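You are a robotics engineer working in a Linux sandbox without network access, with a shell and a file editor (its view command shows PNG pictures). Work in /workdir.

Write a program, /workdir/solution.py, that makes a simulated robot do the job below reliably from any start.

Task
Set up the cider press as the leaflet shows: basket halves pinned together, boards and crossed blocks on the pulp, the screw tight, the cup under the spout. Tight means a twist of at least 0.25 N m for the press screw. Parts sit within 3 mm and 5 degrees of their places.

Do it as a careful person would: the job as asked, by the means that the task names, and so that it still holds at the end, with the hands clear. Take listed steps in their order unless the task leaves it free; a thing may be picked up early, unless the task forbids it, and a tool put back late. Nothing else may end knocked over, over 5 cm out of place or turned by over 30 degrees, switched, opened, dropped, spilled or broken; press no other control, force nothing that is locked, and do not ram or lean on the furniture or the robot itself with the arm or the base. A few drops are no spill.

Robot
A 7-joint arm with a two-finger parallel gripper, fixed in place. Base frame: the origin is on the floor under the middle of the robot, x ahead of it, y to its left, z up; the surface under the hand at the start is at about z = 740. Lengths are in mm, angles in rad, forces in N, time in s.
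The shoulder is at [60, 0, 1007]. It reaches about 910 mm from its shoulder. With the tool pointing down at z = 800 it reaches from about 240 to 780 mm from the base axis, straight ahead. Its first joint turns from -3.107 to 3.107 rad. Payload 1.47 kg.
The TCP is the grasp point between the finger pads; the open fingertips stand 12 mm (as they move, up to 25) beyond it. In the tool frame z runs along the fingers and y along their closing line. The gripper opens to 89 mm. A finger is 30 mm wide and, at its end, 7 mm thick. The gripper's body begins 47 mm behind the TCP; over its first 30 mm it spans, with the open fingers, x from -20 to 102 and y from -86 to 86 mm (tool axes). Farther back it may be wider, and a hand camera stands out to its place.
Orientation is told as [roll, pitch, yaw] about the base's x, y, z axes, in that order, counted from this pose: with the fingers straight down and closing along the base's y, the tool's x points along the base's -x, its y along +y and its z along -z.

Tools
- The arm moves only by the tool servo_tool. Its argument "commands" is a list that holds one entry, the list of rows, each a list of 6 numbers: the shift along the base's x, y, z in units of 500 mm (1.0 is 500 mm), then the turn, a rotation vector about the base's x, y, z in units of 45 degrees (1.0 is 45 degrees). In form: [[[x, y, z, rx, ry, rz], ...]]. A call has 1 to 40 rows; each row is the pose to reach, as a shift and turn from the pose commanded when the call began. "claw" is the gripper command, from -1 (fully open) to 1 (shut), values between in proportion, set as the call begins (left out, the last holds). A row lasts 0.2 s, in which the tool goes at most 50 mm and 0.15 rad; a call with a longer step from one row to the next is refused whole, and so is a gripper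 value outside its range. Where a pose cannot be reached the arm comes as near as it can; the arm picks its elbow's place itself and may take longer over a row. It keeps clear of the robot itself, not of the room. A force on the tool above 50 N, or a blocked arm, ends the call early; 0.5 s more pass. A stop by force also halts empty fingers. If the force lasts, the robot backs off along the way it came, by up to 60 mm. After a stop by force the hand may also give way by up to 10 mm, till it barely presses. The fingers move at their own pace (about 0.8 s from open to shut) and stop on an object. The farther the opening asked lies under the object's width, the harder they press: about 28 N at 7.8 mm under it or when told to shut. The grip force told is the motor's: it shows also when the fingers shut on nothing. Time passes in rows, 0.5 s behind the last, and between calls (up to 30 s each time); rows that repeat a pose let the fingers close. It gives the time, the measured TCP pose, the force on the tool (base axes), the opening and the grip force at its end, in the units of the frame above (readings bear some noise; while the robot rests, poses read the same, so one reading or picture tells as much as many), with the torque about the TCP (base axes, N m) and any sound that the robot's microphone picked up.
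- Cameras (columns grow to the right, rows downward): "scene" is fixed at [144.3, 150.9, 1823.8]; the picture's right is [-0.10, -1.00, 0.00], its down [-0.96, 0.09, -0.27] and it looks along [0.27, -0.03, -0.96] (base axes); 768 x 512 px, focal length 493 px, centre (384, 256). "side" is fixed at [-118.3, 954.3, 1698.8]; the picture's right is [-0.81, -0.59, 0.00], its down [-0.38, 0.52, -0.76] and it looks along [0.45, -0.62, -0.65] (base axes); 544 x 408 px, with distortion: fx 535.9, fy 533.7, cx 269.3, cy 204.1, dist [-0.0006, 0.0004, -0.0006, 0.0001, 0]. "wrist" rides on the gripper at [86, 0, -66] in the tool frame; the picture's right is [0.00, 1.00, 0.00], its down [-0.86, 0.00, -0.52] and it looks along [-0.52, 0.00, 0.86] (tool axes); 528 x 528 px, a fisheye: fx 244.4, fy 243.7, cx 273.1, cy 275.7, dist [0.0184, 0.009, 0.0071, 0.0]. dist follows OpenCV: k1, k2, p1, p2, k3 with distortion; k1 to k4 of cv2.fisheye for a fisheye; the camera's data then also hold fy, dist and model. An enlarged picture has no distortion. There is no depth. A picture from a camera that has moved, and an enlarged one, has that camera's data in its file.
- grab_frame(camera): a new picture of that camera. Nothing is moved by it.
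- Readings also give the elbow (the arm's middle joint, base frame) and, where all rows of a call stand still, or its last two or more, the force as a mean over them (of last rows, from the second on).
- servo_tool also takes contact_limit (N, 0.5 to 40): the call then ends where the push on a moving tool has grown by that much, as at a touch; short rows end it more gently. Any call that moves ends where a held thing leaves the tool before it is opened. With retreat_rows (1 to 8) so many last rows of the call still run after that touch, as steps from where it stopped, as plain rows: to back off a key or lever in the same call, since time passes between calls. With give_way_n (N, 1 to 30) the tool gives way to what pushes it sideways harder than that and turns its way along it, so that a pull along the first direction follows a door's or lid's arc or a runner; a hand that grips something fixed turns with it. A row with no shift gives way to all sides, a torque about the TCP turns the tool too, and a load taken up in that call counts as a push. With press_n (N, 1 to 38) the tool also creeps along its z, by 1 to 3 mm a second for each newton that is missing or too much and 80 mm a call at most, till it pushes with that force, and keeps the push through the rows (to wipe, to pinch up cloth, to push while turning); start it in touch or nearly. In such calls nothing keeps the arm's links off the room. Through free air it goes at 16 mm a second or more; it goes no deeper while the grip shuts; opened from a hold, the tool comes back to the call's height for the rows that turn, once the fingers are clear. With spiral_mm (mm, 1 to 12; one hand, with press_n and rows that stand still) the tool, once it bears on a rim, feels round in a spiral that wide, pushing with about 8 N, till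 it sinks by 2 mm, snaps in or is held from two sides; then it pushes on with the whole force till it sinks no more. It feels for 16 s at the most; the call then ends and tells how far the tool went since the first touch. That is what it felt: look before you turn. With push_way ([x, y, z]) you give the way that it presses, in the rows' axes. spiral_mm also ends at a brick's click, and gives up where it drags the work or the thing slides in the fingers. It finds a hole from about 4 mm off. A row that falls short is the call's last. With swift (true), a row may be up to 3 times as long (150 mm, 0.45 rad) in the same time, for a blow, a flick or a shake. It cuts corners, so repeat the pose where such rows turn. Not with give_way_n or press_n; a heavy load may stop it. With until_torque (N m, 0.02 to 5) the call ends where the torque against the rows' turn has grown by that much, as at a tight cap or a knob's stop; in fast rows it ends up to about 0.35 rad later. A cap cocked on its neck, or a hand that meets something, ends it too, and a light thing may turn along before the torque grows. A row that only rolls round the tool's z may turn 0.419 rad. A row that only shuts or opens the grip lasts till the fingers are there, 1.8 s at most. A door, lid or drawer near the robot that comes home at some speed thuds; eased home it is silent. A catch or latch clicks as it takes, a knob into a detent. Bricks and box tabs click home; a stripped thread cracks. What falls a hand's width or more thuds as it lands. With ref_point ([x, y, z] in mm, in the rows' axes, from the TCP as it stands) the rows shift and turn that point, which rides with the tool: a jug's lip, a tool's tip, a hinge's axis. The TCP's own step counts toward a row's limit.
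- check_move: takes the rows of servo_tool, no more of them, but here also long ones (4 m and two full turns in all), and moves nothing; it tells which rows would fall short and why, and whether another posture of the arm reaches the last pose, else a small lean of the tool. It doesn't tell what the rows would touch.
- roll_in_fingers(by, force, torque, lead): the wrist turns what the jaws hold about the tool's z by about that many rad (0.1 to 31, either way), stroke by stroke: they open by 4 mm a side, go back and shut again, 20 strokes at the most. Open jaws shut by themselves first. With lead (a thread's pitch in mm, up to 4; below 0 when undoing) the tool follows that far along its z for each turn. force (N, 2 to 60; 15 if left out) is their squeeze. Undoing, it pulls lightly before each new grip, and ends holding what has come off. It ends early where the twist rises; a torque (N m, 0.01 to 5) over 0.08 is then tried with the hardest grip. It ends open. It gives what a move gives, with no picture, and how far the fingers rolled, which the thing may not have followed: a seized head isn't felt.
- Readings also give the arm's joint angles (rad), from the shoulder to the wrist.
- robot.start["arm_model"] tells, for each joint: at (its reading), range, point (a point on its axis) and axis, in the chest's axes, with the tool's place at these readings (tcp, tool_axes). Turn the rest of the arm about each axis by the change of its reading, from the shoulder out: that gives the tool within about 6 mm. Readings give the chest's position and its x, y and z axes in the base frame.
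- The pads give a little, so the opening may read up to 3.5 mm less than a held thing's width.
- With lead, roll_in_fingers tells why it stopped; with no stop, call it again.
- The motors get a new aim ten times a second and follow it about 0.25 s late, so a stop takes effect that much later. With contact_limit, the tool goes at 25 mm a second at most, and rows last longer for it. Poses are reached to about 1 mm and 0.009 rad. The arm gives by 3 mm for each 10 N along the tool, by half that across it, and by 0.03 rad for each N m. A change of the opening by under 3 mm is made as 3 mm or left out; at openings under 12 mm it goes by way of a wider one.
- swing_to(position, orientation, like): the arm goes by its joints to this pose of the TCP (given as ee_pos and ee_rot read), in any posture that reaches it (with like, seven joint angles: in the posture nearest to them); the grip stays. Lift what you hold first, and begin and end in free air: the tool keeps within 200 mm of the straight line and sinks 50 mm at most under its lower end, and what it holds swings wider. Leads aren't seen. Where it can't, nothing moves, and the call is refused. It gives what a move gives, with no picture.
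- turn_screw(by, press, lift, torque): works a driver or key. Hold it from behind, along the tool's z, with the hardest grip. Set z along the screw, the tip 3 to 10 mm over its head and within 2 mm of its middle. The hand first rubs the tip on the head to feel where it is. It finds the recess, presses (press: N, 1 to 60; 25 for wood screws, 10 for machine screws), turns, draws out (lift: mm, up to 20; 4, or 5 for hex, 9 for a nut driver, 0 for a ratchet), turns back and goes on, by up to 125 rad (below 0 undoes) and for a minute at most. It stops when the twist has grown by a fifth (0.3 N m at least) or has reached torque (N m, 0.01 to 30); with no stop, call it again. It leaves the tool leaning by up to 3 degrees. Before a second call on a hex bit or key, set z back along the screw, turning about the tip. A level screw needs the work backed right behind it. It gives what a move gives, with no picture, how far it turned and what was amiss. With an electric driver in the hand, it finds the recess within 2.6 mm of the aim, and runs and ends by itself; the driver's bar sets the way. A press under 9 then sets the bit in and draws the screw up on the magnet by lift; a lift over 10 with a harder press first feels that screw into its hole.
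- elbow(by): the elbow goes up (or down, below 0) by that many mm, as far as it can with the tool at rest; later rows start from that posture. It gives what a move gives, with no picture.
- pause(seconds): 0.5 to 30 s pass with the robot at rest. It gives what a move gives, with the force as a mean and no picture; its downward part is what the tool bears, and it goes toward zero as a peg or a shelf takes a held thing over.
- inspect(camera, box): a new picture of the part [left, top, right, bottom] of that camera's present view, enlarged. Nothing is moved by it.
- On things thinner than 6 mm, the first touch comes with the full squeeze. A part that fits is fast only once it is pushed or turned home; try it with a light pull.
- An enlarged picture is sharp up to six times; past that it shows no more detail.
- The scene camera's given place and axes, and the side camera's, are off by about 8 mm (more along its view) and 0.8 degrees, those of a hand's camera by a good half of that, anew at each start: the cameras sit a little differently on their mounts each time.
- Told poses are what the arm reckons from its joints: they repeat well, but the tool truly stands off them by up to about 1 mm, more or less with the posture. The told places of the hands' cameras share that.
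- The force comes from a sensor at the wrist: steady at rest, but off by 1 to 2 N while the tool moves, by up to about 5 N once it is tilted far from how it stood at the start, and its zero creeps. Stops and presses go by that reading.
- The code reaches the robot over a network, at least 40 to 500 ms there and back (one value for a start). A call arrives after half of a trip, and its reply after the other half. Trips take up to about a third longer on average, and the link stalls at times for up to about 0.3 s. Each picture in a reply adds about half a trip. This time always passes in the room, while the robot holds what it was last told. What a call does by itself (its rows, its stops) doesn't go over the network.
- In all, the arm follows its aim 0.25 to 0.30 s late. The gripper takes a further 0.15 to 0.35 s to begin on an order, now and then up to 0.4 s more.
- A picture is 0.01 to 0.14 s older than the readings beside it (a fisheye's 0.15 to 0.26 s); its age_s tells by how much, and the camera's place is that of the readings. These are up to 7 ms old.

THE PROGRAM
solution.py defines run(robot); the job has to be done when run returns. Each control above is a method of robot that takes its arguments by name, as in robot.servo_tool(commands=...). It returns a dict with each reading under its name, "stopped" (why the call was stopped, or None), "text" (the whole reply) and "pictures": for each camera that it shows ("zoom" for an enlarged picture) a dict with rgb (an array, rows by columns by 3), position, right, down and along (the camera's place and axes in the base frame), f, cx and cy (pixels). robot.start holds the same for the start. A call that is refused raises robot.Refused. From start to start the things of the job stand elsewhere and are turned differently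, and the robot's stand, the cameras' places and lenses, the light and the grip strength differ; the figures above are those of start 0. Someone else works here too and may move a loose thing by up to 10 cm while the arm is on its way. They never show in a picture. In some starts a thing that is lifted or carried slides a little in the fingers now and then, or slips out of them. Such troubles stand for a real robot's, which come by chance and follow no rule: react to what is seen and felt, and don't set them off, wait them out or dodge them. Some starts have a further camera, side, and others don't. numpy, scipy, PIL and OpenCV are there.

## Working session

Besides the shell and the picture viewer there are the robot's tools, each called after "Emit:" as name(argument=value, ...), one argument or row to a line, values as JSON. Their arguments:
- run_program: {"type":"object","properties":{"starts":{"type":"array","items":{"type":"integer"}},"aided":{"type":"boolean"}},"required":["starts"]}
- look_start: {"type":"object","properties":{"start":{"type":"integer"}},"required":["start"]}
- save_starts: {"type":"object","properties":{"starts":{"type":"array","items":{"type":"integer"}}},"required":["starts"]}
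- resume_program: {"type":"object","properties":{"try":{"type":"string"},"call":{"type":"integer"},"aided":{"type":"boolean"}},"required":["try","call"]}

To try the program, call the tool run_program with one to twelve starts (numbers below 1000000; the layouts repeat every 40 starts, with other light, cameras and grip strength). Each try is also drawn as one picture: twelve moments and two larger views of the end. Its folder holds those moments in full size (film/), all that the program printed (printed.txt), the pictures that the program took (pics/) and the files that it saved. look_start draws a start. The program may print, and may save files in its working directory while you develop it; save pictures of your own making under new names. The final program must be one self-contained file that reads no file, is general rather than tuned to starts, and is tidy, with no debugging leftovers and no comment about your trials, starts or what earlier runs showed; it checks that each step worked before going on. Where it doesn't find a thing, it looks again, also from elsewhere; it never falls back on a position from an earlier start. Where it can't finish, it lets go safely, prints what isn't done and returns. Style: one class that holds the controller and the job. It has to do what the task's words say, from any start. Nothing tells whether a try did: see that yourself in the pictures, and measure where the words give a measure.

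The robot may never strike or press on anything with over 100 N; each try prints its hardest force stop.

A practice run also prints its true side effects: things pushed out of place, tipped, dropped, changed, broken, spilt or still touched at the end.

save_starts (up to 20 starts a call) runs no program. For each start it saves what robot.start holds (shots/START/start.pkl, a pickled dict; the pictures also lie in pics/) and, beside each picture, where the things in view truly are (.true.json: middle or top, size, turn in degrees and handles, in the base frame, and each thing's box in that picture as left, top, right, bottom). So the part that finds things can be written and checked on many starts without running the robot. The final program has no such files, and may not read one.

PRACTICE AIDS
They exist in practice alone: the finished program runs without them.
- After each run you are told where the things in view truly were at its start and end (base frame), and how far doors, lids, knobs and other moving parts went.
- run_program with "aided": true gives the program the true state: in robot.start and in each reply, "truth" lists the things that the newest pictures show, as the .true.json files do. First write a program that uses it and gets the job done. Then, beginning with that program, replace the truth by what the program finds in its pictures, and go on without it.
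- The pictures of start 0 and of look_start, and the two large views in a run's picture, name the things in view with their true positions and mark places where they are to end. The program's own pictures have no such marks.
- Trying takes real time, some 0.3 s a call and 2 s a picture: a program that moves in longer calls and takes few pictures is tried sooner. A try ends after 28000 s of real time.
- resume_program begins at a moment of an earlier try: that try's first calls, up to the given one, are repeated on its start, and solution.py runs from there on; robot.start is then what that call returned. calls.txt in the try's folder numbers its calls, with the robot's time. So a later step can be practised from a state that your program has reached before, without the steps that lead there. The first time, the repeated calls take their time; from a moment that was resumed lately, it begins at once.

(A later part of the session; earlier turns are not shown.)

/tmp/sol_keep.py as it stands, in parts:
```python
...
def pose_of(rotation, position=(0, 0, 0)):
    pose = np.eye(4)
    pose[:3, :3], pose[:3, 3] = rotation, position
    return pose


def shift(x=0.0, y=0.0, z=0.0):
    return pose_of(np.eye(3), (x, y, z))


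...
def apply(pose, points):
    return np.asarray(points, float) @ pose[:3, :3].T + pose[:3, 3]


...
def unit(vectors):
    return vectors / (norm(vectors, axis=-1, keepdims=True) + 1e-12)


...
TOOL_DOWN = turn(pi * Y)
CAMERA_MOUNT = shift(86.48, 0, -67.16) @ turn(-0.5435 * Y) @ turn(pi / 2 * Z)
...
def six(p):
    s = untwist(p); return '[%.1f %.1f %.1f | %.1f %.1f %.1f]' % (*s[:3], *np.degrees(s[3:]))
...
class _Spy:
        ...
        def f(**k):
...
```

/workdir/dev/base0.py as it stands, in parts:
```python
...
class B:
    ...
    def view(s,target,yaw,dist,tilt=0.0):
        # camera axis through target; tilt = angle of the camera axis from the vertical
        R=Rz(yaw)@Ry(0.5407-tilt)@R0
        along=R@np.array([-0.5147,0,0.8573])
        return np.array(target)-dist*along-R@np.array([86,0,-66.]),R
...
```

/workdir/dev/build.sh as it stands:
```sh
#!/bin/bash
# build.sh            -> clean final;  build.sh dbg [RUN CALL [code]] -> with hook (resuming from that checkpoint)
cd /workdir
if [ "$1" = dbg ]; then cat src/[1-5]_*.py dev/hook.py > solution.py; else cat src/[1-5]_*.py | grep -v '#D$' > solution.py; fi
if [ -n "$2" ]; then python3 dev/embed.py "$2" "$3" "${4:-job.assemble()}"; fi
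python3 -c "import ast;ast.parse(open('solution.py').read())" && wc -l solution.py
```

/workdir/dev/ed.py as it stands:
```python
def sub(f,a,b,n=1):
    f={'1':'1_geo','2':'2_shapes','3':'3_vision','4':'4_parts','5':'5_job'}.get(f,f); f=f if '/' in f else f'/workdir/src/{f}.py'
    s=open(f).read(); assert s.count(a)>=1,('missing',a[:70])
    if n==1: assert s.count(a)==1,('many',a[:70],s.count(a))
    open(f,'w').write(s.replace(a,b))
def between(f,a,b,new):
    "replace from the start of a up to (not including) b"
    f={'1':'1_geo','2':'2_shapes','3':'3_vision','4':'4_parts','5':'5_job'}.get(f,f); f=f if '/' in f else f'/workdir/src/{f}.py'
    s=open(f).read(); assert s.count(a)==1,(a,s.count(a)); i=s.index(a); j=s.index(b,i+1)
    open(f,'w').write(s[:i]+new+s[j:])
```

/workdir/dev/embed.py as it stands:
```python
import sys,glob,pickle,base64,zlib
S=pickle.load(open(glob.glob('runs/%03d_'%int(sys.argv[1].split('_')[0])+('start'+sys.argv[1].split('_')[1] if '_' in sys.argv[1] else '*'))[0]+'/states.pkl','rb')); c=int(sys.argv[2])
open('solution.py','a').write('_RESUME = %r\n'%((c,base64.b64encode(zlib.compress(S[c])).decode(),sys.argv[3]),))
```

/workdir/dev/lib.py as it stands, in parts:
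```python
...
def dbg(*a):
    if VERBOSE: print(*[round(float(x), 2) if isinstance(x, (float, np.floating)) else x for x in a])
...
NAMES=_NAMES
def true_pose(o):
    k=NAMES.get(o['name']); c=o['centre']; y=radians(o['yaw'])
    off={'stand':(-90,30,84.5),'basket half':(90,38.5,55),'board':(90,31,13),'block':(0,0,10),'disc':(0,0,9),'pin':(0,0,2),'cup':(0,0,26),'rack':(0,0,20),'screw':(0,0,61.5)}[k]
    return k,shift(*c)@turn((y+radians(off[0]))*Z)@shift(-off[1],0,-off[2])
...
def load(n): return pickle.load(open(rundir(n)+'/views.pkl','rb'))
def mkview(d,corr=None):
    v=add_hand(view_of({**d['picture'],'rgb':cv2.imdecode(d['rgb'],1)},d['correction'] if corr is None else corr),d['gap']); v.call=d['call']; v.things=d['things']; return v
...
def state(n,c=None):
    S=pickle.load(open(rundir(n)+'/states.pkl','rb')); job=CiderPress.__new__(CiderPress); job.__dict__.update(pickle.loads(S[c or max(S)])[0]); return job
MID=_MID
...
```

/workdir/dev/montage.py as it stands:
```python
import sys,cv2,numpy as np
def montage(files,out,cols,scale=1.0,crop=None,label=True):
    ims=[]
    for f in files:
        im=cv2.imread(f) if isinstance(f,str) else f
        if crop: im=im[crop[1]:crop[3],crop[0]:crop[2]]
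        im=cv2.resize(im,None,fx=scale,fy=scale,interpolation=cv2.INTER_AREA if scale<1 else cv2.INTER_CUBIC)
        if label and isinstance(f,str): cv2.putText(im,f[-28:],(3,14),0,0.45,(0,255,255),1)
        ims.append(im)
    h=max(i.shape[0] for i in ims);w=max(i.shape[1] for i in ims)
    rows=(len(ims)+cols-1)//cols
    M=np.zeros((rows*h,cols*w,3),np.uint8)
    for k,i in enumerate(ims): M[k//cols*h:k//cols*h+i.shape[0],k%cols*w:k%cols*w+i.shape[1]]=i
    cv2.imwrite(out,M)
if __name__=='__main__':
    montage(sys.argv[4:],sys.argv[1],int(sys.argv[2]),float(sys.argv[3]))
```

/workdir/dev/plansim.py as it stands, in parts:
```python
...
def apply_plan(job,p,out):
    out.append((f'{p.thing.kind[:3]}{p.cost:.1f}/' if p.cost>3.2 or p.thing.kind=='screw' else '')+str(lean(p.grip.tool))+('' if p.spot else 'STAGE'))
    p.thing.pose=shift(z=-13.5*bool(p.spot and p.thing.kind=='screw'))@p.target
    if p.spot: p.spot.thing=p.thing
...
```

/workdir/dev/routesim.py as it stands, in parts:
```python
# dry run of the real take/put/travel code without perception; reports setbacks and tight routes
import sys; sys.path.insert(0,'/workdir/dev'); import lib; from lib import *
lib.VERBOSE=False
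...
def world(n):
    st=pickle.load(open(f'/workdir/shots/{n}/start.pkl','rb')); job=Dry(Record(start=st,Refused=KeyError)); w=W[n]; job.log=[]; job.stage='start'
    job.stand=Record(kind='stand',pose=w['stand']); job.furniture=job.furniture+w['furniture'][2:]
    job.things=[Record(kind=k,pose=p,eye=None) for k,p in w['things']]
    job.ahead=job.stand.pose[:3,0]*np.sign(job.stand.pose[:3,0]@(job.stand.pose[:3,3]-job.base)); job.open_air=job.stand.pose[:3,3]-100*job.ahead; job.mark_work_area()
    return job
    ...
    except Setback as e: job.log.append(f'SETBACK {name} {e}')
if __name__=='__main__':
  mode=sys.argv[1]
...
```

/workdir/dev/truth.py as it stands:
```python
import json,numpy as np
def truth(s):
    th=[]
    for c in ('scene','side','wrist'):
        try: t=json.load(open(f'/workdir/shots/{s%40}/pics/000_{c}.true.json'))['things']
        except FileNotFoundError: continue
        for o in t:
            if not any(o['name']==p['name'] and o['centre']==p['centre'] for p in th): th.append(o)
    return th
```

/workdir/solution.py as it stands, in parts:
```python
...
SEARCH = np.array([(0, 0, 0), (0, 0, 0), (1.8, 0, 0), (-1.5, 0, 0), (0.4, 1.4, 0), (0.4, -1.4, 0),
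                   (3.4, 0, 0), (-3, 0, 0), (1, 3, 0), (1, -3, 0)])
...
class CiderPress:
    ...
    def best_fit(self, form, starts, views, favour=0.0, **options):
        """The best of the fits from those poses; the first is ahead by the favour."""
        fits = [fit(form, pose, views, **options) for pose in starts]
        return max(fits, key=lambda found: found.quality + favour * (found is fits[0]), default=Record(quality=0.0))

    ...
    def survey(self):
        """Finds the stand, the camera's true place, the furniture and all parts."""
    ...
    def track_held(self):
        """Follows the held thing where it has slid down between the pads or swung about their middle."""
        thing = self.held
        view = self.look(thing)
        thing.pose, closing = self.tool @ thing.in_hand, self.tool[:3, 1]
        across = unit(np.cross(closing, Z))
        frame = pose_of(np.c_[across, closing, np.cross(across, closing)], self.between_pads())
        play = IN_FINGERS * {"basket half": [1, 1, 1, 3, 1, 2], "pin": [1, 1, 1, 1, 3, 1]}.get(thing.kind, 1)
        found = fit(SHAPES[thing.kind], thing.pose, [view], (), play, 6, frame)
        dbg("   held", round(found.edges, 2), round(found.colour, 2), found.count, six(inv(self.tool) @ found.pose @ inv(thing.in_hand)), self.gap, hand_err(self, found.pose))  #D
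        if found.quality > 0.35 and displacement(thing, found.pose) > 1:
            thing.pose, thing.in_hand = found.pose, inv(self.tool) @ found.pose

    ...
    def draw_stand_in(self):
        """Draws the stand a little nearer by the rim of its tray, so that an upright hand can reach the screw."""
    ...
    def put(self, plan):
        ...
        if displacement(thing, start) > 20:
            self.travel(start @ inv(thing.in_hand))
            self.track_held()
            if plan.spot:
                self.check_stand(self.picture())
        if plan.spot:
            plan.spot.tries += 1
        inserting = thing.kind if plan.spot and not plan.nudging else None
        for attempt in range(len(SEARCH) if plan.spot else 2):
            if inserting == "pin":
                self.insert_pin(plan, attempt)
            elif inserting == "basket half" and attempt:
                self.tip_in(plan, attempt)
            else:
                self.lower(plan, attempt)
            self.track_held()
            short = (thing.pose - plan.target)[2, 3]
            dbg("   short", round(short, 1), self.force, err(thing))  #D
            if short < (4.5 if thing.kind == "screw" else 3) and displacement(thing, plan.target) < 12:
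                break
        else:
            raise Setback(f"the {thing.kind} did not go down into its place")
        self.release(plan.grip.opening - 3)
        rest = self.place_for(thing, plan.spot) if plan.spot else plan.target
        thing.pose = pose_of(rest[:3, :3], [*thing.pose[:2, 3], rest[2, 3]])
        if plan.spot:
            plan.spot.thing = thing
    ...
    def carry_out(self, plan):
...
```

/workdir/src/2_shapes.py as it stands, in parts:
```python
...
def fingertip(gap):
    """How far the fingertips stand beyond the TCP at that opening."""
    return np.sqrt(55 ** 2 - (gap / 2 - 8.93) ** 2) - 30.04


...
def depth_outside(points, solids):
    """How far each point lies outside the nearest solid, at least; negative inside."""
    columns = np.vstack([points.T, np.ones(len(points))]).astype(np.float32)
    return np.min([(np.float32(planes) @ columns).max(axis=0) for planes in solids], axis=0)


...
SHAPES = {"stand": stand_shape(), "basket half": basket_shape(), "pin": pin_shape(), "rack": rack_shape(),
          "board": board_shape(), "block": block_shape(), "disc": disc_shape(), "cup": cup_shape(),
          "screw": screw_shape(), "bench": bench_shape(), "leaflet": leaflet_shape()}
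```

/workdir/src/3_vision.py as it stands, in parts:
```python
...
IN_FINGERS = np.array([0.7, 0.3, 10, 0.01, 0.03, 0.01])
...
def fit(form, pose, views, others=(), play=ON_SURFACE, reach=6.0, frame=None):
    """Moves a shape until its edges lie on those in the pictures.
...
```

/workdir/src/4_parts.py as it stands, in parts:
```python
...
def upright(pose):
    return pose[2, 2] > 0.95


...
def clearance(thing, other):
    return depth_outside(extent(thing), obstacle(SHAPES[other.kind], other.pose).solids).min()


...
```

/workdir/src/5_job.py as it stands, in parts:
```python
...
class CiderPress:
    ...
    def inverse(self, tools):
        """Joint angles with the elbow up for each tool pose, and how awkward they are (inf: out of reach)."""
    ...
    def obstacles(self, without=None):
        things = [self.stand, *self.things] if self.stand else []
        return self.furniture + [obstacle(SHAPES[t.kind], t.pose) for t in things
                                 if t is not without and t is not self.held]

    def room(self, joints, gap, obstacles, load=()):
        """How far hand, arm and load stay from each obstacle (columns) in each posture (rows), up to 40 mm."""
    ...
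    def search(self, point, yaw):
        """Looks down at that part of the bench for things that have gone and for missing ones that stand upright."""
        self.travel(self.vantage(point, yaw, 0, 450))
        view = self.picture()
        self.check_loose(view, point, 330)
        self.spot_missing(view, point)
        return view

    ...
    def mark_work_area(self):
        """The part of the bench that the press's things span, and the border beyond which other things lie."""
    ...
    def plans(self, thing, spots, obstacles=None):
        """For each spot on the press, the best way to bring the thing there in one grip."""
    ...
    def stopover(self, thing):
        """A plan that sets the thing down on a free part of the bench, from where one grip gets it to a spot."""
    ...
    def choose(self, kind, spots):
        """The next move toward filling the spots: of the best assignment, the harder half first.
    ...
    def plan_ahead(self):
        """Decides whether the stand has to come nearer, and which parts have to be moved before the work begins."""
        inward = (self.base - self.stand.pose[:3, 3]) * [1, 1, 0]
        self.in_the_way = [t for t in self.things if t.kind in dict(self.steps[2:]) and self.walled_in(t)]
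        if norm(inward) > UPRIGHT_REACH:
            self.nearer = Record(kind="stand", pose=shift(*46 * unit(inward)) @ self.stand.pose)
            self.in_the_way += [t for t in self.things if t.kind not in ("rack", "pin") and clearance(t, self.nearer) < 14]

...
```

```bash
cd /workdir/dev; export OMP_NUM_THREADS=1; cat > movesim.py <<'E'
# movesim.py first last n: the other person shifts the thing that is next; which cases have no plan?
import sys; sys.path.insert(0,'/workdir/dev'); from plansim import *; import copy
def prepared(s):
    job=world(s); job.ahead=job.stand.pose[:3,0]*np.sign(job.stand.pose[:3,0]@(job.stand.pose[:3,3]-job.base)); job.open_air=job.stand.pose[:3,3]-100*job.ahead; job.mark_work_area(); job.robot=None; job.lens=None
    return job
def free(job,t,pose):
    pts=apply(pose,SHAPES[t.kind].corners); b=apply(inv(job.bench),pts)
    if b[:,0].min()<5 or b[:,1].min()<5 or b[:,0].max()>660: return False
    if (pts@job.border[:3]+job.border[3]).max()>10: return False
    me=Record(kind=t.kind,pose=pose); oth=[o for o in [job.stand,*job.things] if o is not t and not (t.kind=='rack' and o.kind in('pin','screw'))]
    if any(min(clearance(me,o),clearance(o,me))<6 for o in oth): return False
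    return depth_outside(pts+Z,[s for f in job.furniture[3:] for s in f.solids]).min()>6
def shifted(job,t,rng):
    for _ in range(60):
        a=rng.uniform(0,2*pi); pose=shift(*rng.uniform(40,100)*np.array([np.cos(a),np.sin(a)]))@t.pose
        if free(job,t,pose): return pose
def finish(job,kind,k,out):
    spots=job.steps[k][1]
    for it in range(7):
        fr=[p for p in spots if p.thing is None]
        if not fr: return True
        try: apply_plan(job,job.choose(kind,fr),out)
        except Setback: return False
    return False
if __name__=='__main__':
  bad=[]; tot=0
  for s in range(int(sys.argv[1]),int(sys.argv[2])):
    job=prepared(s); rng=np.random.default_rng(s); out=[]; job.plan_ahead()
    for t in job.in_the_way:
        p=job.stopover(t)
        if np.isfinite(p.cost): apply_plan(job,p,out)
    if job.nearer: job.stand.pose=job.nearer.pose; job.nearer=None
    for k,(kind,spots) in enumerate(job.steps):
        while fr:=[p for p in spots if p.thing is None]:
            plan=job.choose(kind,fr); t=plan.thing
            if t.kind!='pin' and not (t.kind=='screw' and upright(t.pose)):
              for n in range(int(sys.argv[3])):
                pose=shifted(job,t,rng)
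                if pose is None: continue
                tot+=1; j=copy.deepcopy(job); u=j.things[[x is t for x in job.things].index(True)]; u.pose=pose; before=pickle.dumps(j)
                if min(p.cost for p in j.plans(u,[p for p in j.steps[k][1] if p.thing is None]))<np.inf or np.isfinite(j.stopover(u).cost): continue
                if not finish(j,kind,k,[]) or kind=='block' and k==3:
                    bad.append((s,k,[x is t for x in job.things].index(True),before)); print(s,kind,'r',round(norm(pose[:2,3]-job.base[:2])),six(inv(job.stand.pose)@pose),flush=True)
            apply_plan(job,plan,out)
  print('total',tot,'bad',len(bad)); pickle.dump(bad,open(f'/tmp/bad{sys.argv[1]}.pkl','wb'))
E
(python3 movesim.py 0 20 4 > /tmp/ms0.txt 2>&1 &) ; (python3 movesim.py 20 40 4 > /tmp/ms1.txt 2>&1 &); sleep 560; cat /tmp/ms0.txt /tmp/ms1.txt
```

```text
7 basket half r 926 [-278.0 268.1 0.0 | 0.0 0.0 7.0]
23 basket half r 916 [-236.1 -272.3 0.0 | 0.0 0.0 -12.0]
23 basket half r 930 [-239.6 -295.6 0.0 | 0.0 0.0 -12.0]
27 basket half r 737 [-81.1 113.4 0.0 | 0.0 0.0 100.0]
28 board r 851 [-42.8 -344.9 0.0 | -0.0 -0.0 -179.0]
```

```bash
sleep 420; cat /tmp/ms0.txt /tmp/ms1.txt; pgrep -f movesim | wc -l
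```

```text
7 basket half r 926 [-278.0 268.1 0.0 | 0.0 0.0 7.0]
23 basket half r 916 [-236.1 -272.3 0.0 | 0.0 0.0 -12.0]
23 basket half r 930 [-239.6 -295.6 0.0 | 0.0 0.0 -12.0]
27 basket half r 737 [-81.1 113.4 0.0 | 0.0 0.0 100.0]
28 board r 851 [-42.8 -344.9 0.0 | -0.0 -0.0 -179.0]
2
```

```bash
ps -eo pid,etime,time,pcpu,rss,cmd | grep movesim | head -3; free -m | head -2; sleep 240; cat /tmp/ms0.txt /tmp/ms1.txt | tail -8
```

```text
12576       00:00 00:00:00  0.0   492 grep movesim
               total        used        free      shared  buff/cache   available
Mem:            3984         601        3165          13         485        3383
7 basket half r 926 [-278.0 268.1 0.0 | 0.0 0.0 7.0]
17 basket half r 935 [-246.3 300.7 0.0 | 0.0 0.0 -57.0]
total 829 bad 2
23 basket half r 916 [-236.1 -272.3 0.0 | 0.0 0.0 -12.0]
23 basket half r 930 [-239.6 -295.6 0.0 | 0.0 0.0 -12.0]
27 basket half r 737 [-81.1 113.4 0.0 | 0.0 0.0 100.0]
28 board r 851 [-42.8 -344.9 0.0 | -0.0 -0.0 -179.0]
```

```bash
cd /workdir; awk '$1>=66 && $1<=112' runs/035_start103/dbg.txt | cut -c1-150; echo; awk '$1>=70 && $1<=104' runs/035_start95/dbg.txt | cut -c1-150
```

```text
 67    stop None of 8 [0.9 -4.4 1.4 | 0.1 0.1 -0.4] [-0.1  0.6  0. ]
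 71    press 0.9 395 [-1.4 2.2 0.0 | -0.0 0.0 -1.8]
 73    press 0.93 396 [0.0 0.0 0.0 | -0.0 0.0 0.0]
 73 grip basket half [65.7 -13.8 116.7 | -25.2 34.5 69.2] 24 5.49 to [258.1 800.0 740.0 | 0.0 0.0 180.0] 
 75    swing [-0.31  0.06  0.52  0.04 -0.63 -0.09  0.3 ] 56.41 None
 76    swing [-0.31  0.06  0.52  0.04 -0.62 -0.09  0.3 ] 56.67 None
 77    swing [-0.31  0.06  0.52  0.04 -0.63 -0.09  0.3 ] 56.24 None
 78    track basket half 0.82 0.93 297 [1.2 0.2 0.0 | 0.0 0.0 0.0]
 80    track basket half 0.89 0.91 221 [-0.0 -0.1 0.0 | 0.0 0.0 -0.1]
 83    track basket half 0.78 0.92 186 [1.5 0.7 0.0 | 0.0 0.0 -1.0]
 83    bias 14.1 E(-0.3 -0.0 0.0) z0.0 
 86    held 0.78 0.87 186 [1.6 0.0 -1.8 | 0.5 -0.7 0.5] 14.1 T(-0.1 -0.1 -1.1) M(0.7 -0.8 -2.0) tilt 1/1
 88    held 0.76 0.87 186 [0.1 -0.1 -0.2 | -0.1 -0.0 -0.0] 14.1 T(-0.2 -0.6 -0.6) M(0.8 -0.9 -2.3) tilt 2/0
 89    stop stopped in row 12: the force on the tool changed b of 12 [1.0 -0.2 -3.4 | -0.1 -0.1 0.0] [-0.2  1.   0.8]
 90    held 0.74 0.89 187 [0.4 -0.1 -0.5 | 0.1 -0.3 0.1] 14.1 T(-0.7 -0.3 -1.4) M(1.0 -1.0 -2.7) tilt 2/0
 90    short 3.0 [-0.2  1.   0.8] E(-0.8 0.8 2.1) z3.0
 92    held 0.76 0.87 189 [-0.2 -0.2 0.1 | -0.2 0.2 -0.0] 14.1 T(-0.1 -0.1 -1.3) M(0.9 -1.0 -2.6) tilt 2/0
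 93    stop stopped in row 11: the force on the tool changed b of 12 [2.3 -0.4 -3.4 | -0.2 0.3 -0.1] [-0.1  1.3  0.2]
 94    held 0.79 0.89 186 [-0.2 -0.1 0.2 | -0.2 0.1 -0.1] 14.1 T(0.2 -0.2 -1.1) M(0.9 -0.9 -2.5) tilt 3/1
 94    short 3.9 [-0.1  1.3  0.2] E(-1.2 -0.1 1.6) z3.9
 94 SETBACK the basket half did not go down into its place
 96    swing [-0.22  0.04  0.51  0.03 -0.63 -0.07  0.24] 38.98 basket half
 98    held 0.78 0.86 184 [-0.4 -0.0 0.3 | -0.0 0.3 -0.1] 14.1 T(0.7 -0.3 -0.6) M(0.8 -0.9 -2.2) tilt 2/0
100    held 0.76 0.87 189 [-0.3 -0.0 0.2 | -0.0 0.2 -0.1] 14.1 T(1.2 -0.2 -0.3) M(0.9 -0.9 -2.3) tilt 2/1
101    stop stopped in row 28: the force on the tool changed b of 29 [2.3 -0.8 -3.1 | -0.2 0.0 -0.1] [-0.7  0.8  1.1]
102    held 0.73 0.88 189 [-0.3 -0.1 0.2 | -0.1 0.2 -0.2] 14.1 T(1.0 0.1 -0.8) M(0.9 -0.9 -2.4) tilt 2/0
102    short 3.5 [-0.7  0.8  1.1] E(-0.8 -1.6 1.4) z3.5
104    held 0.75 0.87 184 [-0.2 -0.0 0.2 | -0.0 0.2 -0.1] 14.1 T(0.7 -0.1 -0.8) M(1.0 -0.9 -2.4) tilt 2/0
105    stop stopped in row 28: the force on the tool changed b of 29 [2.4 -0.8 -3.1 | -0.0 0.0 0.1] [-0.8  0.8  0.9]
106    held 0.74 0.88 189 [-0.3 -0.1 0.2 | -0.1 0.2 -0.2] 14.1 T(0.4 0.3 -0.2) M(0.9 -0.9 -2.4) tilt 2/0
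106    short 3.2 [-0.8  0.8  0.9] E(-1.0 -1.7 2.2) z3.2
107    stop stopped in row 3: the force on the tool changed by of 3 [2.7 -0.3 -4.3 | -0.0 -0.0 0.1] [-0.5  0.8  0.7]

 73 missing []
 73 CHECKPOINT
 73 grip board [33.3 0.0 33.2 | 0.0 15.0 0.0] 89 9.35 to [630.9 540.0 740.0 | 0.0 0.0 180.0] 
 77    track board 0.96 1.0 225 [-0.6 -0.2 -0.0 | -0.0 -0.0 -0.1]
 79    track board 0.96 1.0 223 [0.4 0.2 -0.0 | 0.0 -0.0 0.1]
 82    track board 0.9 1.0 207 [-0.6 -0.5 -0.0 | 0.0 -0.0 -0.0]
 82    bias 79.9 E(-0.6 0.5 -0.0) z-0.0 
 85    held 0.96 1.0 206 [-0.4 0.0 0.6 | -0.0 -0.5 -0.0] 79.9 T(0.5 -0.7 -0.5) M(-0.5 0.1 0.5) tilt 0/1
 86    stop stopped in row 4: the force on the tool changed by of 7 [5.7 0.2 -19.4 | 0.2 -0.5 -0.3] [0.5 1.  0.2]
 87    held 0.95 1.0 206 [-0.0 0.0 0.1 | -0.0 -0.0 -0.0] 79.9 T(0.3 -0.4 0.6) M(-0.6 0.1 0.6) tilt 0/1
 88    stop stopped in row 9: the force on the tool changed by of 27 [7.4 0.6 -25.7 | 0.1 -0.1 0.2] [-0.1  0.6  0. ]
 89    held 0.98 1.0 206 [0.0 0.0 0.1 | 0.0 -0.2 -0.0] 79.9 T(0.5 -0.2 -0.0) M(-0.6 0.1 0.6) tilt 0/0
 89    short 26.2 [-0.1  0.6  0. ] E(-1.2 0.4 -0.8) z26.2
 90    stop stopped in row 4: the force on the tool changed by of 4 [0.9 -0.3 -0.6 | 0.1 -0.1 0.0] [0.3 1.1 0.1]
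 91    held 0.96 1.0 206 [0.0 0.0 0.1 | 0.0 -0.2 -0.0] 79.9 T(0.0 0.1 0.4) M(-0.6 0.1 0.6) tilt 0/0
 92    stop stopped in row 7: the force on the tool changed by of 12 [3.3 0.7 -9.4 | 0.1 -0.1 0.0] [-0.2  1.1 -0.1]
 93    held 0.97 1.0 206 [0.0 0.0 0.1 | 0.0 -0.2 -0.0] 79.9 T(-0.1 -0.2 -0.1) M(-0.6 0.1 0.6) tilt 0/0
 93    short 9.2 [-0.2  1.1 -0.1] E(-0.5 0.5 -0.8) z9.2
 93 SETBACK the board did not go down into its place
 96    held 0.95 1.0 206 [0.0 0.0 0.2 | -0.0 -0.4 -0.1] 79.9 T(0.3 -0.3 -0.1) M(-0.7 0.1 0.7) tilt 1/0
 98    held 0.96 1.0 206 [-0.0 -0.0 0.2 | -0.0 -0.3 -0.1] 79.9 T(0.2 -0.7 -0.3) M(-0.7 0.1 0.7) tilt 0/1
 99    stop stopped in row 29: the force on the tool changed b of 29 [-0.7 0.0 -0.1 | -0.0 0.3 -0.0] [0.8 0.9 0.4]
100    held 0.98 1.0 206 [0.0 0.0 0.2 | -0.0 -0.5 -0.1] 79.9 T(0.0 0.4 0.4) M(-0.7 0.1 0.7) tilt 0/0
100    short -0.2 [0.8 0.9 0.4] E(-1.2 0.5 -0.3) z-0.2
103 missing []
```

```bash
cd /workdir/dev; export OMP_NUM_THREADS=1; tail -2 /tmp/ms1.txt; grep -h "bench" ../runs/035_start95/dbg.txt; sed -n 84,94p ../runs/035_start95/calls.txt | tr '\n' ';'; ls ../runs/035_start95/film; ls ../runs/035_start95/pics | sed -n 60,75p | tr '\n' ' '; cat > /tmp/t.py <<'E'
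from lib import *
job=state('35_95',73); D=load('35_95')
names=['bench','col','mast']+['f%d'%k for k in range(len(job.furniture)-3)]+['stand']+[t.kind for t in job.things]
for d in D:
    if d['call'] in (85,87,89,91,93):
        v=mkview(d); tool=v.told@inv(CAMERA_MOUNT); j,s=job.inverse([tool]); r=job.room(j,80,job.obstacles())[0]
        print(d['call'],six(tool@TOOL_DOWN),j[0],[(n,round(float(x))) for n,x in zip(names,r) if x<25])
print([(o['name'],o['centre'],o['yaw']) for o in D[0]['truth'] if 'leaf' in o['name']])
for f in job.furniture[3:]: print(f.middle)
E
PYTHONPATH=.:$PYTHONPATH python3 /tmp/t.py
```

```text
28 board r 851 [-42.8 -344.9 0.0 | -0.0 -0.0 -179.0]
total 856 bad 4
  4 bench 0.39 [617.95  28.32 740.     0.    -0.     0.8 ] leaflet 0.57 [580.19 442.32  -0.    -0.     0.    -0.  ]
 15 bench 0.44 [521.98 -60.37 740.01  -0.    -0.     0.79] leaflet 0.61 [709.89 437.08  -0.01   0.     0.    -0.01]
84 160.2 s servo_tool;85 160.6 s inspect;86 162.4 s servo_tool;87 162.7 s inspect;88 165.5 s servo_tool;89 165.8 s inspect;90 167.8 s servo_tool;91 168.1 s inspect;92 170.4 s servo_tool;93 170.7 s inspect;94 172.8 s servo_tool;00_0s.png
01_41s.png
02_88s.png
03_127s.png
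04_184s.png
05_255s.png
06_326s.png
07_468s.png
08_651s.png
09_810s.png
10_981s.png
11_1095s.png
056_zoom.png 060_zoom.json 060_zoom.png 064_wrist.json 064_wrist.png 065_zoom.json 065_zoom.png 066_zoom.json 066_zoom.png 068_zoom.json 068_zoom.png 069_zoom.json 069_zoom.png 070_zoom.json 070_zoom.png 077_wrist.json 85 [597.2 539.0 812.9 | 23.5 0.4 -178.3] [ 0.84  1.19  0.    0.68 -0.21  1.1   0.92] []
87 [598.2 540.1 806.9 | 23.6 1.0 -178.2] [ 0.84  1.2   0.    0.68 -0.21  1.08  0.92] [('board', 22)]
89 [598.0 539.4 800.3 | -24.4 -0.7 178.1] [ 0.84  1.19  0.    0.71 -0.23  1.05  0.94] [('board', 16)]
91 [598.3 540.7 786.8 | -24.4 -0.8 178.3] [ 0.84  1.23  0.    0.69 -0.23  1.04  0.94] [('board', 5)]
93 [598.6 539.4 783.3 | -24.4 -0.7 178.3] [ 0.84  1.22  0.    0.71 -0.23  1.03  0.94] [('bench', 24), ('board', 3)]
[('leaflet', [475.0, 779.0, 873.0], -45.0)]
[ 878.62   79.75 1340.01]
[640.6  981.91 873.  ]
[ 328.91 1292.47  873.  ]
```

```bash
cd /workdir; awk '$1>=100 && $1<=192' runs/035_start91/dbg.txt | grep -v "held\|track\|swing" | cut -c1-140; echo; awk '$1>=592 && $1<=640' runs/035_start91/dbg.txt | grep -v "held" | cut -c1-150
```

```text
105    bias 13.2 E(-0.8 -0.2 0.0) z0.0 
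109    press 0.67 168 [-0.3 0.5 0.0 | -0.0 0.0 0.2]
112    stop stopped in row 10: the force on the tool changed b of 21 [-0.5 -0.5 -16.9 | -0.1 -0.2 -0.0] [-0.2  0.2 -1.5]
113    short 15.1 [-0.2  0.2 -1.5] E(0.3 0.0 12.8) z99.1
115    stop stopped in row 8: the force on the tool changed by of 13 [0.3 1.5 -11.9 | 0.1 0.1 -0.3] [ 0.3 -0.1  0.3]
115    tipped [-2.1 -0.9 22.2 | -0.0 7.4 0.3]
116    short 20.3 [ 0.3 -0.1  0.3] E(2.1 0.2 10.9) z104.3
118    stop stopped in row 7: the force on the tool changed by of 12 [-0.4 0.6 -10.7 | -0.1 -0.0 -0.0] [-0.2  0.4  0.3]
118    tipped [0.9 0.2 20.9 | 0.0 7.6 0.0]
119    short 22.0 [-0.2  0.4  0.3] E(2.4 0.7 11.5) z106.0
121    stop stopped in row 9: the force on the tool changed by of 14 [0.1 0.7 -11.1 | -0.1 0.1 0.0] [0.4 0.1 0.4]
121    tipped [-4.0 -0.5 21.9 | -0.1 7.6 0.0]
122    short 21.0 [0.4 0.1 0.4] E(1.5 0.5 11.4) z105.0
124    stop stopped in row 8: the force on the tool changed by of 13 [-0.4 1.4 -10.6 | -0.1 0.0 -0.0] [0.  0.  0.3]
124    tipped [-1.9 2.3 21.1 | -0.0 7.6 0.0]
125    short 21.2 [0.  0.  0.3] E(1.5 0.9 11.6) z105.2
127    stop stopped in row 8: the force on the tool changed by of 13 [0.3 1.0 -10.7 | 0.1 -0.2 0.0] [0.1 0.4 0. ]
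127    tipped [-1.3 -2.2 21.0 | 0.2 7.4 -0.0]
128    short 20.8 [0.1 0.4 0. ] E(1.9 -0.2 11.4) z104.8
130    stop stopped in row 8: the force on the tool changed by of 13 [-0.5 1.3 -11.1 | 0.0 -0.2 0.0] [-0.3  0.4  0.1]
130    tipped [2.8 0.7 20.9 | 0.2 7.5 -0.0]
131    short 23.8 [-0.3  0.4  0.1] E(2.4 -0.3 14.2) z107.8
133    stop stopped in row 9: the force on the tool changed by of 16 [-0.4 0.3 -13.7 | 0.2 -0.1 0.0] [ 2.2  0.7 -1. ]
133    tipped [-5.0 0.5 24.3 | 0.1 7.3 -0.0]
134    short 20.1 [ 2.2  0.7 -1. ] E(1.2 0.9 10.2) z104.1
136    stop stopped in row 9: the force on the tool changed by of 14 [0.5 1.1 -10.1 | 0.3 0.1 0.1] [-0.2  0.2  0.3]
136    tipped [-0.0 3.8 20.0 | -0.1 7.2 -0.1]
137    short 24.7 [-0.2  0.2  0.3] E(2.4 0.3 15.0) z108.7
139    stop stopped in row 7: the force on the tool changed by of 14 [-0.9 1.7 -14.4 | 0.1 -0.6 -0.4] [0.1 0.9 0.3]
139    tipped [-0.5 -3.2 24.6 | 0.6 7.4 0.4]
140    short 24.6 [0.1 0.9 0.3] E(1.7 0.2 15.1) z108.6
140 SETBACK the basket half did not go down into its place
146    stop stopped in row 18: the force on the tool changed b of 29 [0.5 0.4 -15.6 | -0.1 -0.0 -0.3] [-0.2  0.6 -1.2]
147    short 13.4 [-0.2  0.6 -1.2] E(-0.6 -0.5 12.4) z13.4
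150    stop stopped in row 19: the force on the tool changed b of 29 [0.6 0.4 -15.0 | -0.1 -0.0 0.1] [ 0.2  0.5 -1.4]
151    short 14.4 [ 0.2  0.5 -1.4] E(-0.4 -0.6 13.3) z14.4
152    stop stopped in row 3: the force on the tool changed by of 6 [0.0 0.2 -15.8 | -0.1 0.3 -0.1] [-0.1  0.3  0.1]
163 missing []
166    press 0.74 385 [0.2 -0.6 0.0 | -0.0 0.0 0.3]
167    press 0.87 386 [0.0 0.2 0.0 | -0.0 0.0 -0.1]
167    review basket half 0.73 292 [1.8 -0.1 0.0 | -0.0 -0.0 -0.0] E(0.1 -0.0 0.0) z84.0
167 CHECKPOINT
167 grip basket half [63.7 -20.3 108.9 | 0.0 -0.0 72.3] 24 0.93 to [0.2 0.0 84.0 | 0.0 0.0 180.0] 
177    bias 13.2 E(-0.7 0.2 0.0) z0.0 
181    press 0.68 229 [-0.3 0.5 0.0 | 0.0 -0.0 0.1]
184    stop stopped in row 21: the force on the tool changed b of 21 [-0.2 -0.8 -1.4 | -0.1 -0.1 -0.3] [-0.1  0.4  0.8]
185    short 0.5 [-0.1  0.4  0.8] E(1.0 0.0 0.4) z84.5
192    press 0.68 336 [0.1 -0.7 0.0 | -0.0 -0.0 0.3]

594    track screw 0.82 0.53 161 [-1.2 0.3 0.0 | 0.3 0.5 -0.6]
594    bias 11.6 E(-1.3 -0.2 1.1) z6.1 
595    route 1 -25
601    short 0.0 [ 0.4 -0.1 -0.6] E(-0.7 -1.6 1.0) z6.1
604    track screw 0.33 0.6 170 [6.3 0.8 0.5 | -1.7 -1.8 -5.7]
604 SETBACK the screw is not where it was
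611    cand screw [0.71 1.   0.61 0.85 1.  ] 222 E(-0.7 -2.0 1.2) z6.6
617    again screw 0.03 0.69 0.74 E(0.2 -1.1 0.3) z4.3
617 missing []
619    press 0.71 271 [-0.5 -1.0 0.0 | -0.0 0.0 0.1]
620    press 0.79 267 [-0.4 -0.1 0.0 | -0.0 0.0 -0.0]
620    review board 0.69 57 [-0.1 -0.4 -0.0 | -0.0 -0.0 1.4] E(0.4 0.3 0.0) z159.0
620    review board 0.43 44 [0.5 0.1 0.0 | 0.0 0.0 1.9] E(-1.0 -0.9 -0.0) z159.0
620    review block 0.0 0 [0.0 0.0 0.0 | 0.0 -0.0 -0.0] E(0.7 -1.2 0.0) z185.0
620    review block 0.0 0 [-0.0 -0.0 0.0 | -0.0 0.0 0.0] E(-0.1 -0.1 -0.0) z185.0
620    review disc 0.77 172 [0.1 0.2 0.0 | -0.0 0.0 -0.0] E(0.2 -0.7 0.0) z225.0
620 CHECKPOINT
620 grip screw [-7.4 1.8 120.9 | -5.9 -49.8 -12.7] 63 1.78 to [0.0 0.0 162.0 | 0.0 0.0 0.0] 
626    track screw 0.81 0.71 169 [-1.0 0.2 -0.3 | -0.1 0.6 -6.8]
628    track screw 0.75 0.82 165 [-2.8 0.4 -0.3 | 0.3 1.5 -9.5]
631    track screw 0.78 1.0 180 [1.3 -0.4 -0.2 | 0.1 -0.6 17.4]
631    bias 52.0 E(0.1 -1.4 2.0) z7.4 
636    press 0.9 44 [0.7 0.2 0.0 | -0.0 -0.0 -0.1]
```

```bash
cd /workdir; awk '$1>=105 && $1<=120' runs/035_start91/dbg.txt | grep "held" | cut -c1-140; echo; grep -h " held " runs/03[0-5]_*/dbg.txt | python3 -c "
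import sys,re,numpy as np
R=[]
for l in sys.stdin:
    m=re.search(r'held (\S+) (\S+) (\d+) .*T\((.*?)\) M\((.*?)\)',l)
    if m: R.append([float(m[1]),np.linalg.norm(np.array(m[4].split(),float)),np.linalg.norm(np.array(m[4].split(),float)-np.array(m[5].split(),float))])
R=np.array(R); print(len(R)); print('slides',np.histogram(R[:,1],[0,2,4,6,8,10,15,30])[0]); print('errors',np.histogram(R[:,2],[0,1,2,3,4,6,8,10,15,30])[0]); print('edges where err>4',np.sort(R[R[:,2]>4,0])); print('edges pct',np.percentile(R[:,0],[1,3,10,50]))
"
```

```text
108    held 0.48 0.89 358 [0.3 0.3 -1.7 | 0.3 1.6 1.4] 12.8 T(1.1 0.4 12.2) M(1.1 0.1 -1.6) tilt 1/2
111    held 0.49 0.94 358 [0.5 0.1 -0.2 | 0.1 -0.5 0.7] 12.8 T(1.1 0.9 12.5) M(0.7 0.2 -1.7) tilt 2/0
113    held 0.47 0.94 357 [1.0 -0.0 1.2 | -0.4 -0.6 -0.3] 12.8 T(0.7 0.7 12.1) M(1.3 0.4 -0.7) tilt 2/1
116    held 0.48 0.95 363 [-0.2 -0.0 2.0 | 0.1 0.4 0.3] 12.8 T(0.7 1.1 12.5) M(1.3 0.4 1.3) tilt 8/7
119    held 0.52 0.96 356 [0.2 -0.0 -1.5 | -0.0 0.0 0.0] 12.8 T(1.4 1.3 11.5) M(1.5 0.3 -0.1) tilt 8/8

2355
slides [1869  313   67   27   23   33   13]
errors [1086  922  223   63   29    2    2   16    2]
edges where err>4 [0.26 0.28 0.43 0.43 0.44 0.45 0.47 0.47 0.48 0.48 0.48 0.49 0.49 0.5
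 0.5  0.5  0.52 0.52 0.52 0.52 0.52 0.52 0.53 0.53 0.54 0.54 0.56 0.59
 0.61 0.61 0.61 0.61 0.62 0.62 0.62 0.63 0.63 0.65 0.65 0.66 0.66 0.67
 0.67 0.67 0.67 0.68 0.68 0.69 0.69 0.69 0.69 0.7  0.7  0.7  0.75 0.76
 0.76 0.78 0.88 0.91 0.91]
edges pct [0.48  0.59  0.684 0.92 ]
```

```bash
cd /workdir/dev; export OMP_NUM_THREADS=1; cat > /tmp/t.py <<'E'
from lib import *
import os,re
R=[]
for d in sorted(glob.glob('/workdir/runs/03[0-5]_*'))[int(sys.argv[1])::2]:
    if not os.path.exists(d+'/views.pkl'): continue
    calls={int(l.split()[0]) for l in open(d+'/dbg.txt') if '   held ' in l}
    for r in pickle.load(open(d+'/views.pkl','rb')):
        if r['call'] not in calls: continue
        held=[(k,p) for k,p,h in r['things'] if h]
        if not held: continue
        kind,pose=held[0]; view=mkview(r); tool=view.told@inv(CAMERA_MOUNT); closing=tool[:3,1]; across=unit(np.cross(closing,Z))
        frame=pose_of(np.c_[across,closing,np.cross(across,closing)],apply(tool,[0,0,fingertip(r['gap'])-7]))
        play=IN_FINGERS*{"basket half":[1,1,1,3,1,2],"pin":[1,1,1,1,3,1]}.get(kind,1)
        F=[fit(SHAPES[kind],pose,[view],(),play,6,frame)]
        if F[0].edges>0.8: continue
        F+=[fit(SHAPES[kind],shift(z=-z)@pose,[view],(),play,6,frame) for z in (8,15)]
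        cs=[o['centre'] for o in r['truth'] if NAMES.get(o['name'])==kind]
        if not cs: continue
        R.append((d[-12:],r['call'],kind,[f.quality for f in F],[min(norm(apply(f.pose,MID[kind])-c) for c in cs) for f in F]))
pickle.dump(R,open(f'/tmp/h{sys.argv[1]}.pkl','wb'))
E
PYTHONPATH=.:$PYTHONPATH python3 /tmp/t.py 0 & PYTHONPATH=.:$PYTHONPATH python3 /tmp/t.py 1; wait; cat > /tmp/u.py <<'E'
import pickle,numpy as np
R=pickle.load(open('/tmp/h0.pkl','rb'))+pickle.load(open('/tmp/h1.pkl','rb')); print(len(R))
Q=np.array([r[3] for r in R]); E=np.array([r[4] for r in R])
for fav in (9,0.15,0.1,0.05,0):
    k=(Q+[fav,0,0]).argmax(axis=1); e=E[np.arange(len(E)),k]; print(fav,np.histogram(e,[0,2,3,4,6,8,30])[0],'worse',np.sum(e>E[:,0]+1.5),'better',np.sum(e<E[:,0]-1.5))
for r in R:
    k=np.argmax(np.add(r[3],[.05,0,0]))
    if abs(r[4][k]-r[4][0])>1.5 or r[4][k]>5: print(r[0],r[1],r[2],np.round(r[3],2),np.round(r[4],1))
E
python3 /tmp/u.py | head -50
```

```text
614
9 [434  39   0   0   0 125] worse 0 better 0
0.15 [450  39   0   0   0 109] worse 0 better 17
0.1 [454  35   0   0   0 109] worse 0 better 19
0.05 [456  34   0   0   0 108] worse 0 better 24
0 [459  31   0   0   0 108] worse 2 better 26
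/032_start87 109 basket half [0.58 0.52 0.53] [10.2 16.3 16.3]
/032_start87 112 basket half [0.45 0.37 0.36] [10.6 17.2 18.5]
/032_start87 114 basket half [0.41 0.44 0.35] [10.6 10.9 14.9]
/032_start87 119 basket half [0.37 0.25 0.28] [10.7 16.8 16.6]
/032_start87 124 basket half [0.41 0.25 0.28] [11.3 17.5 17.4]
/032_start87 129 basket half [0.41 0.29 0.22] [10.6 10.2 17.7]
/032_start87 134 basket half [0.35 0.37 0.23] [11.5 11.8 15.8]
/032_start87 137 basket half [0.43 0.44 0.29] [10.9 11.  14.2]
/032_start87 140 basket half [0.44 0.43 0.31] [10.1 10.  11. ]
/032_start87 145 basket half [0.42 0.35 0.23] [10.5 10.4 13.9]
/032_start87 150 basket half [0.38 0.36 0.24] [11.8 11.3 15.2]
/032_start87 155 basket half [0.46 0.44 0.22] [11.1 11.1 19.3]
/032_start87 159 basket half [0.25 0.31 0.3 ] [ 8.6  9.8 13.9]
/032_start87 161 basket half [0.26 0.34 0.32] [10.2 10.7 13.2]
/032_start87 163 basket half [0.43 0.3  0.29] [13.1 12.1 15.1]
/032_start87 220 basket half [0.42 0.46 0.46] [10.9 16.3 27.3]
/032_start87 223 basket half [0.43 0.39 0.38] [11.2 17.8 22.8]
/032_start87 225 basket half [0.4  0.34 0.29] [11.9 17.4 27.7]
/034_start81 477 block [0.64 0.69 0.71] [68.8 59.2 59. ]
/034_start81 480 block [0.6  0.63 0.57] [48.1 47.6 42. ]
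/034_start81 482 block [0.62 0.6  0.56] [40.1 39.8 36.3]
/034_start81 501 block [0.65 0.63 0.47] [44.1 44.  39.4]
/034_start81 503 block [0.62 0.39 0.4 ] [42.2 38.4 38.4]
/034_start81 522 block [0.7  0.71 0.58] [44.1 43.6 41.2]
/034_start81 524 block [0.69 0.7  0.72] [42.5 42.1 42.1]
/034_start88 803 block [0.47 0.57 0.57] [68.4 63.6 63.5]
/034_start88 806 block [0.53 0.45 0.47] [46.6 39.3 39.3]
/034_start88 808 block [0.41 0.58 0.59] [39.7 36.5 36.6]
/034_start88 828 block [0.61 0.72 0.67] [40.6 38.7 37.5]
/034_start88 830 block [0.78 0.72 0.69] [36.1 35.5 34.2]
/034_start88 849 block [0.61 0.51 0.42] [41.9 41.8 35.6]
/034_start88 851 block [0.69 0.6  0.46] [41.  40.8 36.1]
/034_start88 869 block [0.69 0.7  0.71] [41.6 34.4 34.3]
/034_start88 871 block [0.67 0.69 0.7 ] [39.2 33.6 33.6]
/030_start61 76 basket half [0.51 0.5  0.41] [13.1 13.  19.8]
/030_start61 79 basket half [0.56 0.47 0.46] [13.1 19.5 20.2]
/030_start61 81 basket half [0.56 0.55 0.44] [12.7 13.4 19.6]
/030_start61 84 basket half [0.56 0.51 0.48] [12.9 16.8 17.8]
/030_start61 87 basket half [0.59 0.46 0.48] [12.9 15.8 16.6]
/030_start61 90 basket half [0.6  0.47 0.42] [12.4 14.8 17.4]
/030_start61 93 basket half [0.61 0.47 0.41] [12.5 15.  15. ]
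/030_start61 96 basket half [0.6  0.42 0.41] [12.6 15.4 16.5]
/030_start61 99 basket half [0.6  0.43 0.41] [12.  14.1 14.9]
/030_start61 102 basket half [0.61 0.49 0.44] [12.5 14.1 15.4]Exception ignored on flushing sys.stdout:
BrokenPipeError: [Errno 32] Broken pipe
```

```bash
cd /workdir/dev; export OMP_NUM_THREADS=1; cat > /tmp/e.py <<'E'
from ed import *
sub('5','''        found = fit(SHAPES[thing.kind], thing.pose, [view], (), play, 6, frame)
''','''        starts = [shift(z=-slide) @ thing.pose for slide in (0, 8, 15)]
        found = self.best_fit(SHAPES[thing.kind], starts, [view], 0.05, play=play, frame=frame)
''')
sub('5','range(len(SEARCH) if plan.spot else 2)','range(len(SEARCH) if plan.spot else 4)')
sub('5','if short < (4.5 if thing.kind == "screw" else 3) and','if short < (3 if plan.spot and thing.kind != "screw" else 4.5) and')
E
PYTHONPATH=.:$PYTHONPATH python3 /tmp/e.py; ./build.sh dbg; cat >> ../solution.py <<'E'

def _run(self):
    self.survey()
    inward = (self.base - self.stand.pose[:3, 3]) * [1, 1, 0]
    self.nearer = Record(kind="stand", pose=shift(*80 * unit(inward)) @ self.stand.pose)
    for t in [t for t in self.things if t.kind not in ("rack", "pin") and clearance(t, self.nearer) < 14]:
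        self.carry_out(self.stopover(t))
    self.draw_stand_in()
CiderPress.run = _run
E
```

```text
2164 solution.py
```

Emit:
run_program(
  starts=[132],
  aided=true,
)

```text
start 132: the program ran to its end; ended at 208 s after 108 calls; force stops 0; side effects: none; picture: runs/036_start132/film.png
truly, at the start (base frame, mm): press stand middle [437.0, 507.0, 824.0], turned -51.0 degrees; basket half middle [306.0, 806.0, 795.0], turned -61.0 degrees; pressing board middle [199.0, 718.0, 753.0], turned 115.0 degrees; basket half middle [730.0, 449.0, 795.0], turned -163.0 degrees; pressing board middle [653.0, 220.0, 753.0], turned 20.0 degrees; pressing block middle [254.0, 368.0, 750.0], turned 55.0 degrees; pressing block middle [162.0, 502.0, 750.0], turned 44.0 degrees; pressing block middle [131.0, 586.0, 750.0], turned -48.0 degrees; pressing block middle [100.0, 642.0, 750.0], turned -11.0 degrees; thrust disc middle [532.0, 310.0, 749.0], turned -123.0 degrees; locking pin middle [455.0, 232.0, 782.0], turned -48.0 degrees; locking pin middle [493.0, 192.0, 782.0], turned -48.0 degrees; juice cup middle [227.0, 554.0, 766.0], turned -24.0 degrees; press screw middle [540.0, 140.0, 801.0], turned -48.0 degrees; pin rack middle [499.0, 184.0, 760.0], turned -48.0 degrees
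truly, at the end (base frame, mm): press stand middle [438.0, 475.0, 824.0], turned -55.0 degrees; basket half middle [306.0, 806.0, 795.0], turned -61.0 degrees; pressing board middle [199.0, 718.0, 753.0], turned 115.0 degrees; basket half middle [730.0, 449.0, 795.0], turned -163.0 degrees; pressing board middle [653.0, 220.0, 753.0], turned 20.0 degrees; pressing block middle [680.0, 321.0, 750.0], turned -135.0 degrees; pressing block middle [162.0, 502.0, 750.0], turned 44.0 degrees; pressing block middle [131.0, 586.0, 750.0], turned -48.0 degrees; pressing block middle [100.0, 642.0, 750.0], turned -11.0 degrees; thrust disc middle [532.0, 310.0, 749.0], turned -123.0 degrees; locking pin middle [455.0, 232.0, 782.0], turned -48.0 degrees; locking pin middle [493.0, 192.0, 782.0], turned -48.0 degrees; juice cup middle [227.0, 554.0, 766.0], turned -24.0 degrees; press screw middle [540.0, 140.0, 801.0], turned -48.0 degrees; pin rack middle [499.0, 184.0, 760.0], turned -48.0 degrees
```

```bash
cd /workdir; awk '$1>=88' runs/036_start132/dbg.txt | cut -c1-150; grep -h -A1 "pull\|drawn" runs/03[0-5]_*/dbg.txt | grep "stop\|drawn" | cut -c1-150
```

```text
 88    held 0.96 1.0 81 [0.2 0.1 -0.0 | 0.0 0.1 -0.1] 22.0 T(-2.2 -0.3 2.1) M(0.2 0.1 2.0) tilt 0/0
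 88    short 0.1 [ 0.2 -0.1  0.2] E(0.3 -0.6 0.1) z0.1
 91    track block 0.97 1.0 82 [-0.4 0.5 -0.0 | 0.0 -0.0 0.2]
 91    pull [ inf  inf  inf  inf 1.37 1.61 1.8  2.89 3.14 2.55]
 96    press 0.81 323 [0.4 -0.4 -0.0 | 0.0 -0.0 -0.1]
 99    stop None of 32 [-2.8 4.3 -3.5 | -0.8 -0.5 1.1] [4.5 5.9 5.2]
 99    drawn [4.5 5.9 5.2] 6.0
101    stop None of 8 [2.6 -6.8 3.8 | 0.7 0.1 -0.4] [-0.8 -0.9  0.1]
104    swing [-0.58 -0.04  0.53 -0.    0.24  0.01 -0.17] 41.02 None
106    press 0.06 392 [-1.3 -0.0 0.0 | -0.0 0.0 -1.7]
108    press 0.89 408 [0.1 -0.0 0.0 | -0.0 -0.0 0.0]
108 END time 206.6 real 162 cpu 31
 92    drawn [4.5 4.7 1.8] 5.2
 94    stop None of 8 [-0.8 -3.9 1.8 | 0.1 0.0 0.0] [0.9 0.1 0.5]
 51    drawn [4.5 6.7 4. ] 6.9
 53    stop None of 8 [2.0 -7.2 4.2 | 1.2 0.6 -0.5] [-0.5 -0.5 -0.5]
138    drawn [6.6 6.7 4.4] 6.4
140    stop None of 8 [3.0 -6.6 3.7 | 0.6 0.6 -0.7] [ 0.5 -0.2 -0.3]
 65    drawn [3.4 6.7 1.7] 7.9
 67    stop None of 8 [0.9 -4.4 1.4 | 0.1 0.1 -0.4] [-0.1  0.6  0. ]
```

```bash
cd /workdir/dev; export OMP_NUM_THREADS=1; cat > /tmp/t.py <<'E'
from lib import *
for n in ('36_132','35_103'):
  D=load(n); last=None
  for d in D:
    o=[o for o in d['truth'] if o['name']=='press stand']
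    if o:
        c=(tuple(o[0]['centre']),o[0]['yaw'])
        if c!=last and (last is None or norm(np.subtract(c[0],last[0]))>2): print(n,d['call'],c,[six(p) for k,p,h in d['things'] if k=='stand'], six(true_pose(o[0])[1]))
        last=c
E
PYTHONPATH=.:$PYTHONPATH python3 /tmp/t.py; grep -n "SETBACK\|press" ../runs/036_start132/dbg.txt | cut -c1-120
```

```text
36_132 5 ((437.0, 507.0, 824.0), -51.0) ['[439.7 537.3 740.0 | -0.0 -0.0 -141.1]'] [460.3 525.9 739.5 | -0.0 -0.0 -141.0]
36_132 106 ((438.0, 475.0, 824.0), -55.0) ['[416.3 463.2 740.0 | -0.0 -0.0 -141.0]'] [462.6 492.2 739.5 | -0.0 -0.0 -145.0]
35_103 4 ((329.0, 561.0, 824.0), -37.0) ['[346.6 586.1 740.0 | -0.0 -0.0 -127.0]'] [347.1 585.0 739.5 | -0.0 -0.0 -127.0]
35_103 71 ((313.0, 521.0, 824.0), -39.0) ['[329.8 546.2 740.0 | 0.0 0.0 -127.4]'] [331.9 544.3 739.5 | -0.0 -0.0 -129.0]
30: 96    press 0.81 323 [0.4 -0.4 -0.0 | 0.0 -0.0 -0.1]
35:106    press 0.06 392 [-1.3 -0.0 0.0 | -0.0 0.0 -1.7]
36:108    press 0.89 408 [0.1 -0.0 0.0 | -0.0 -0.0 0.0]
```

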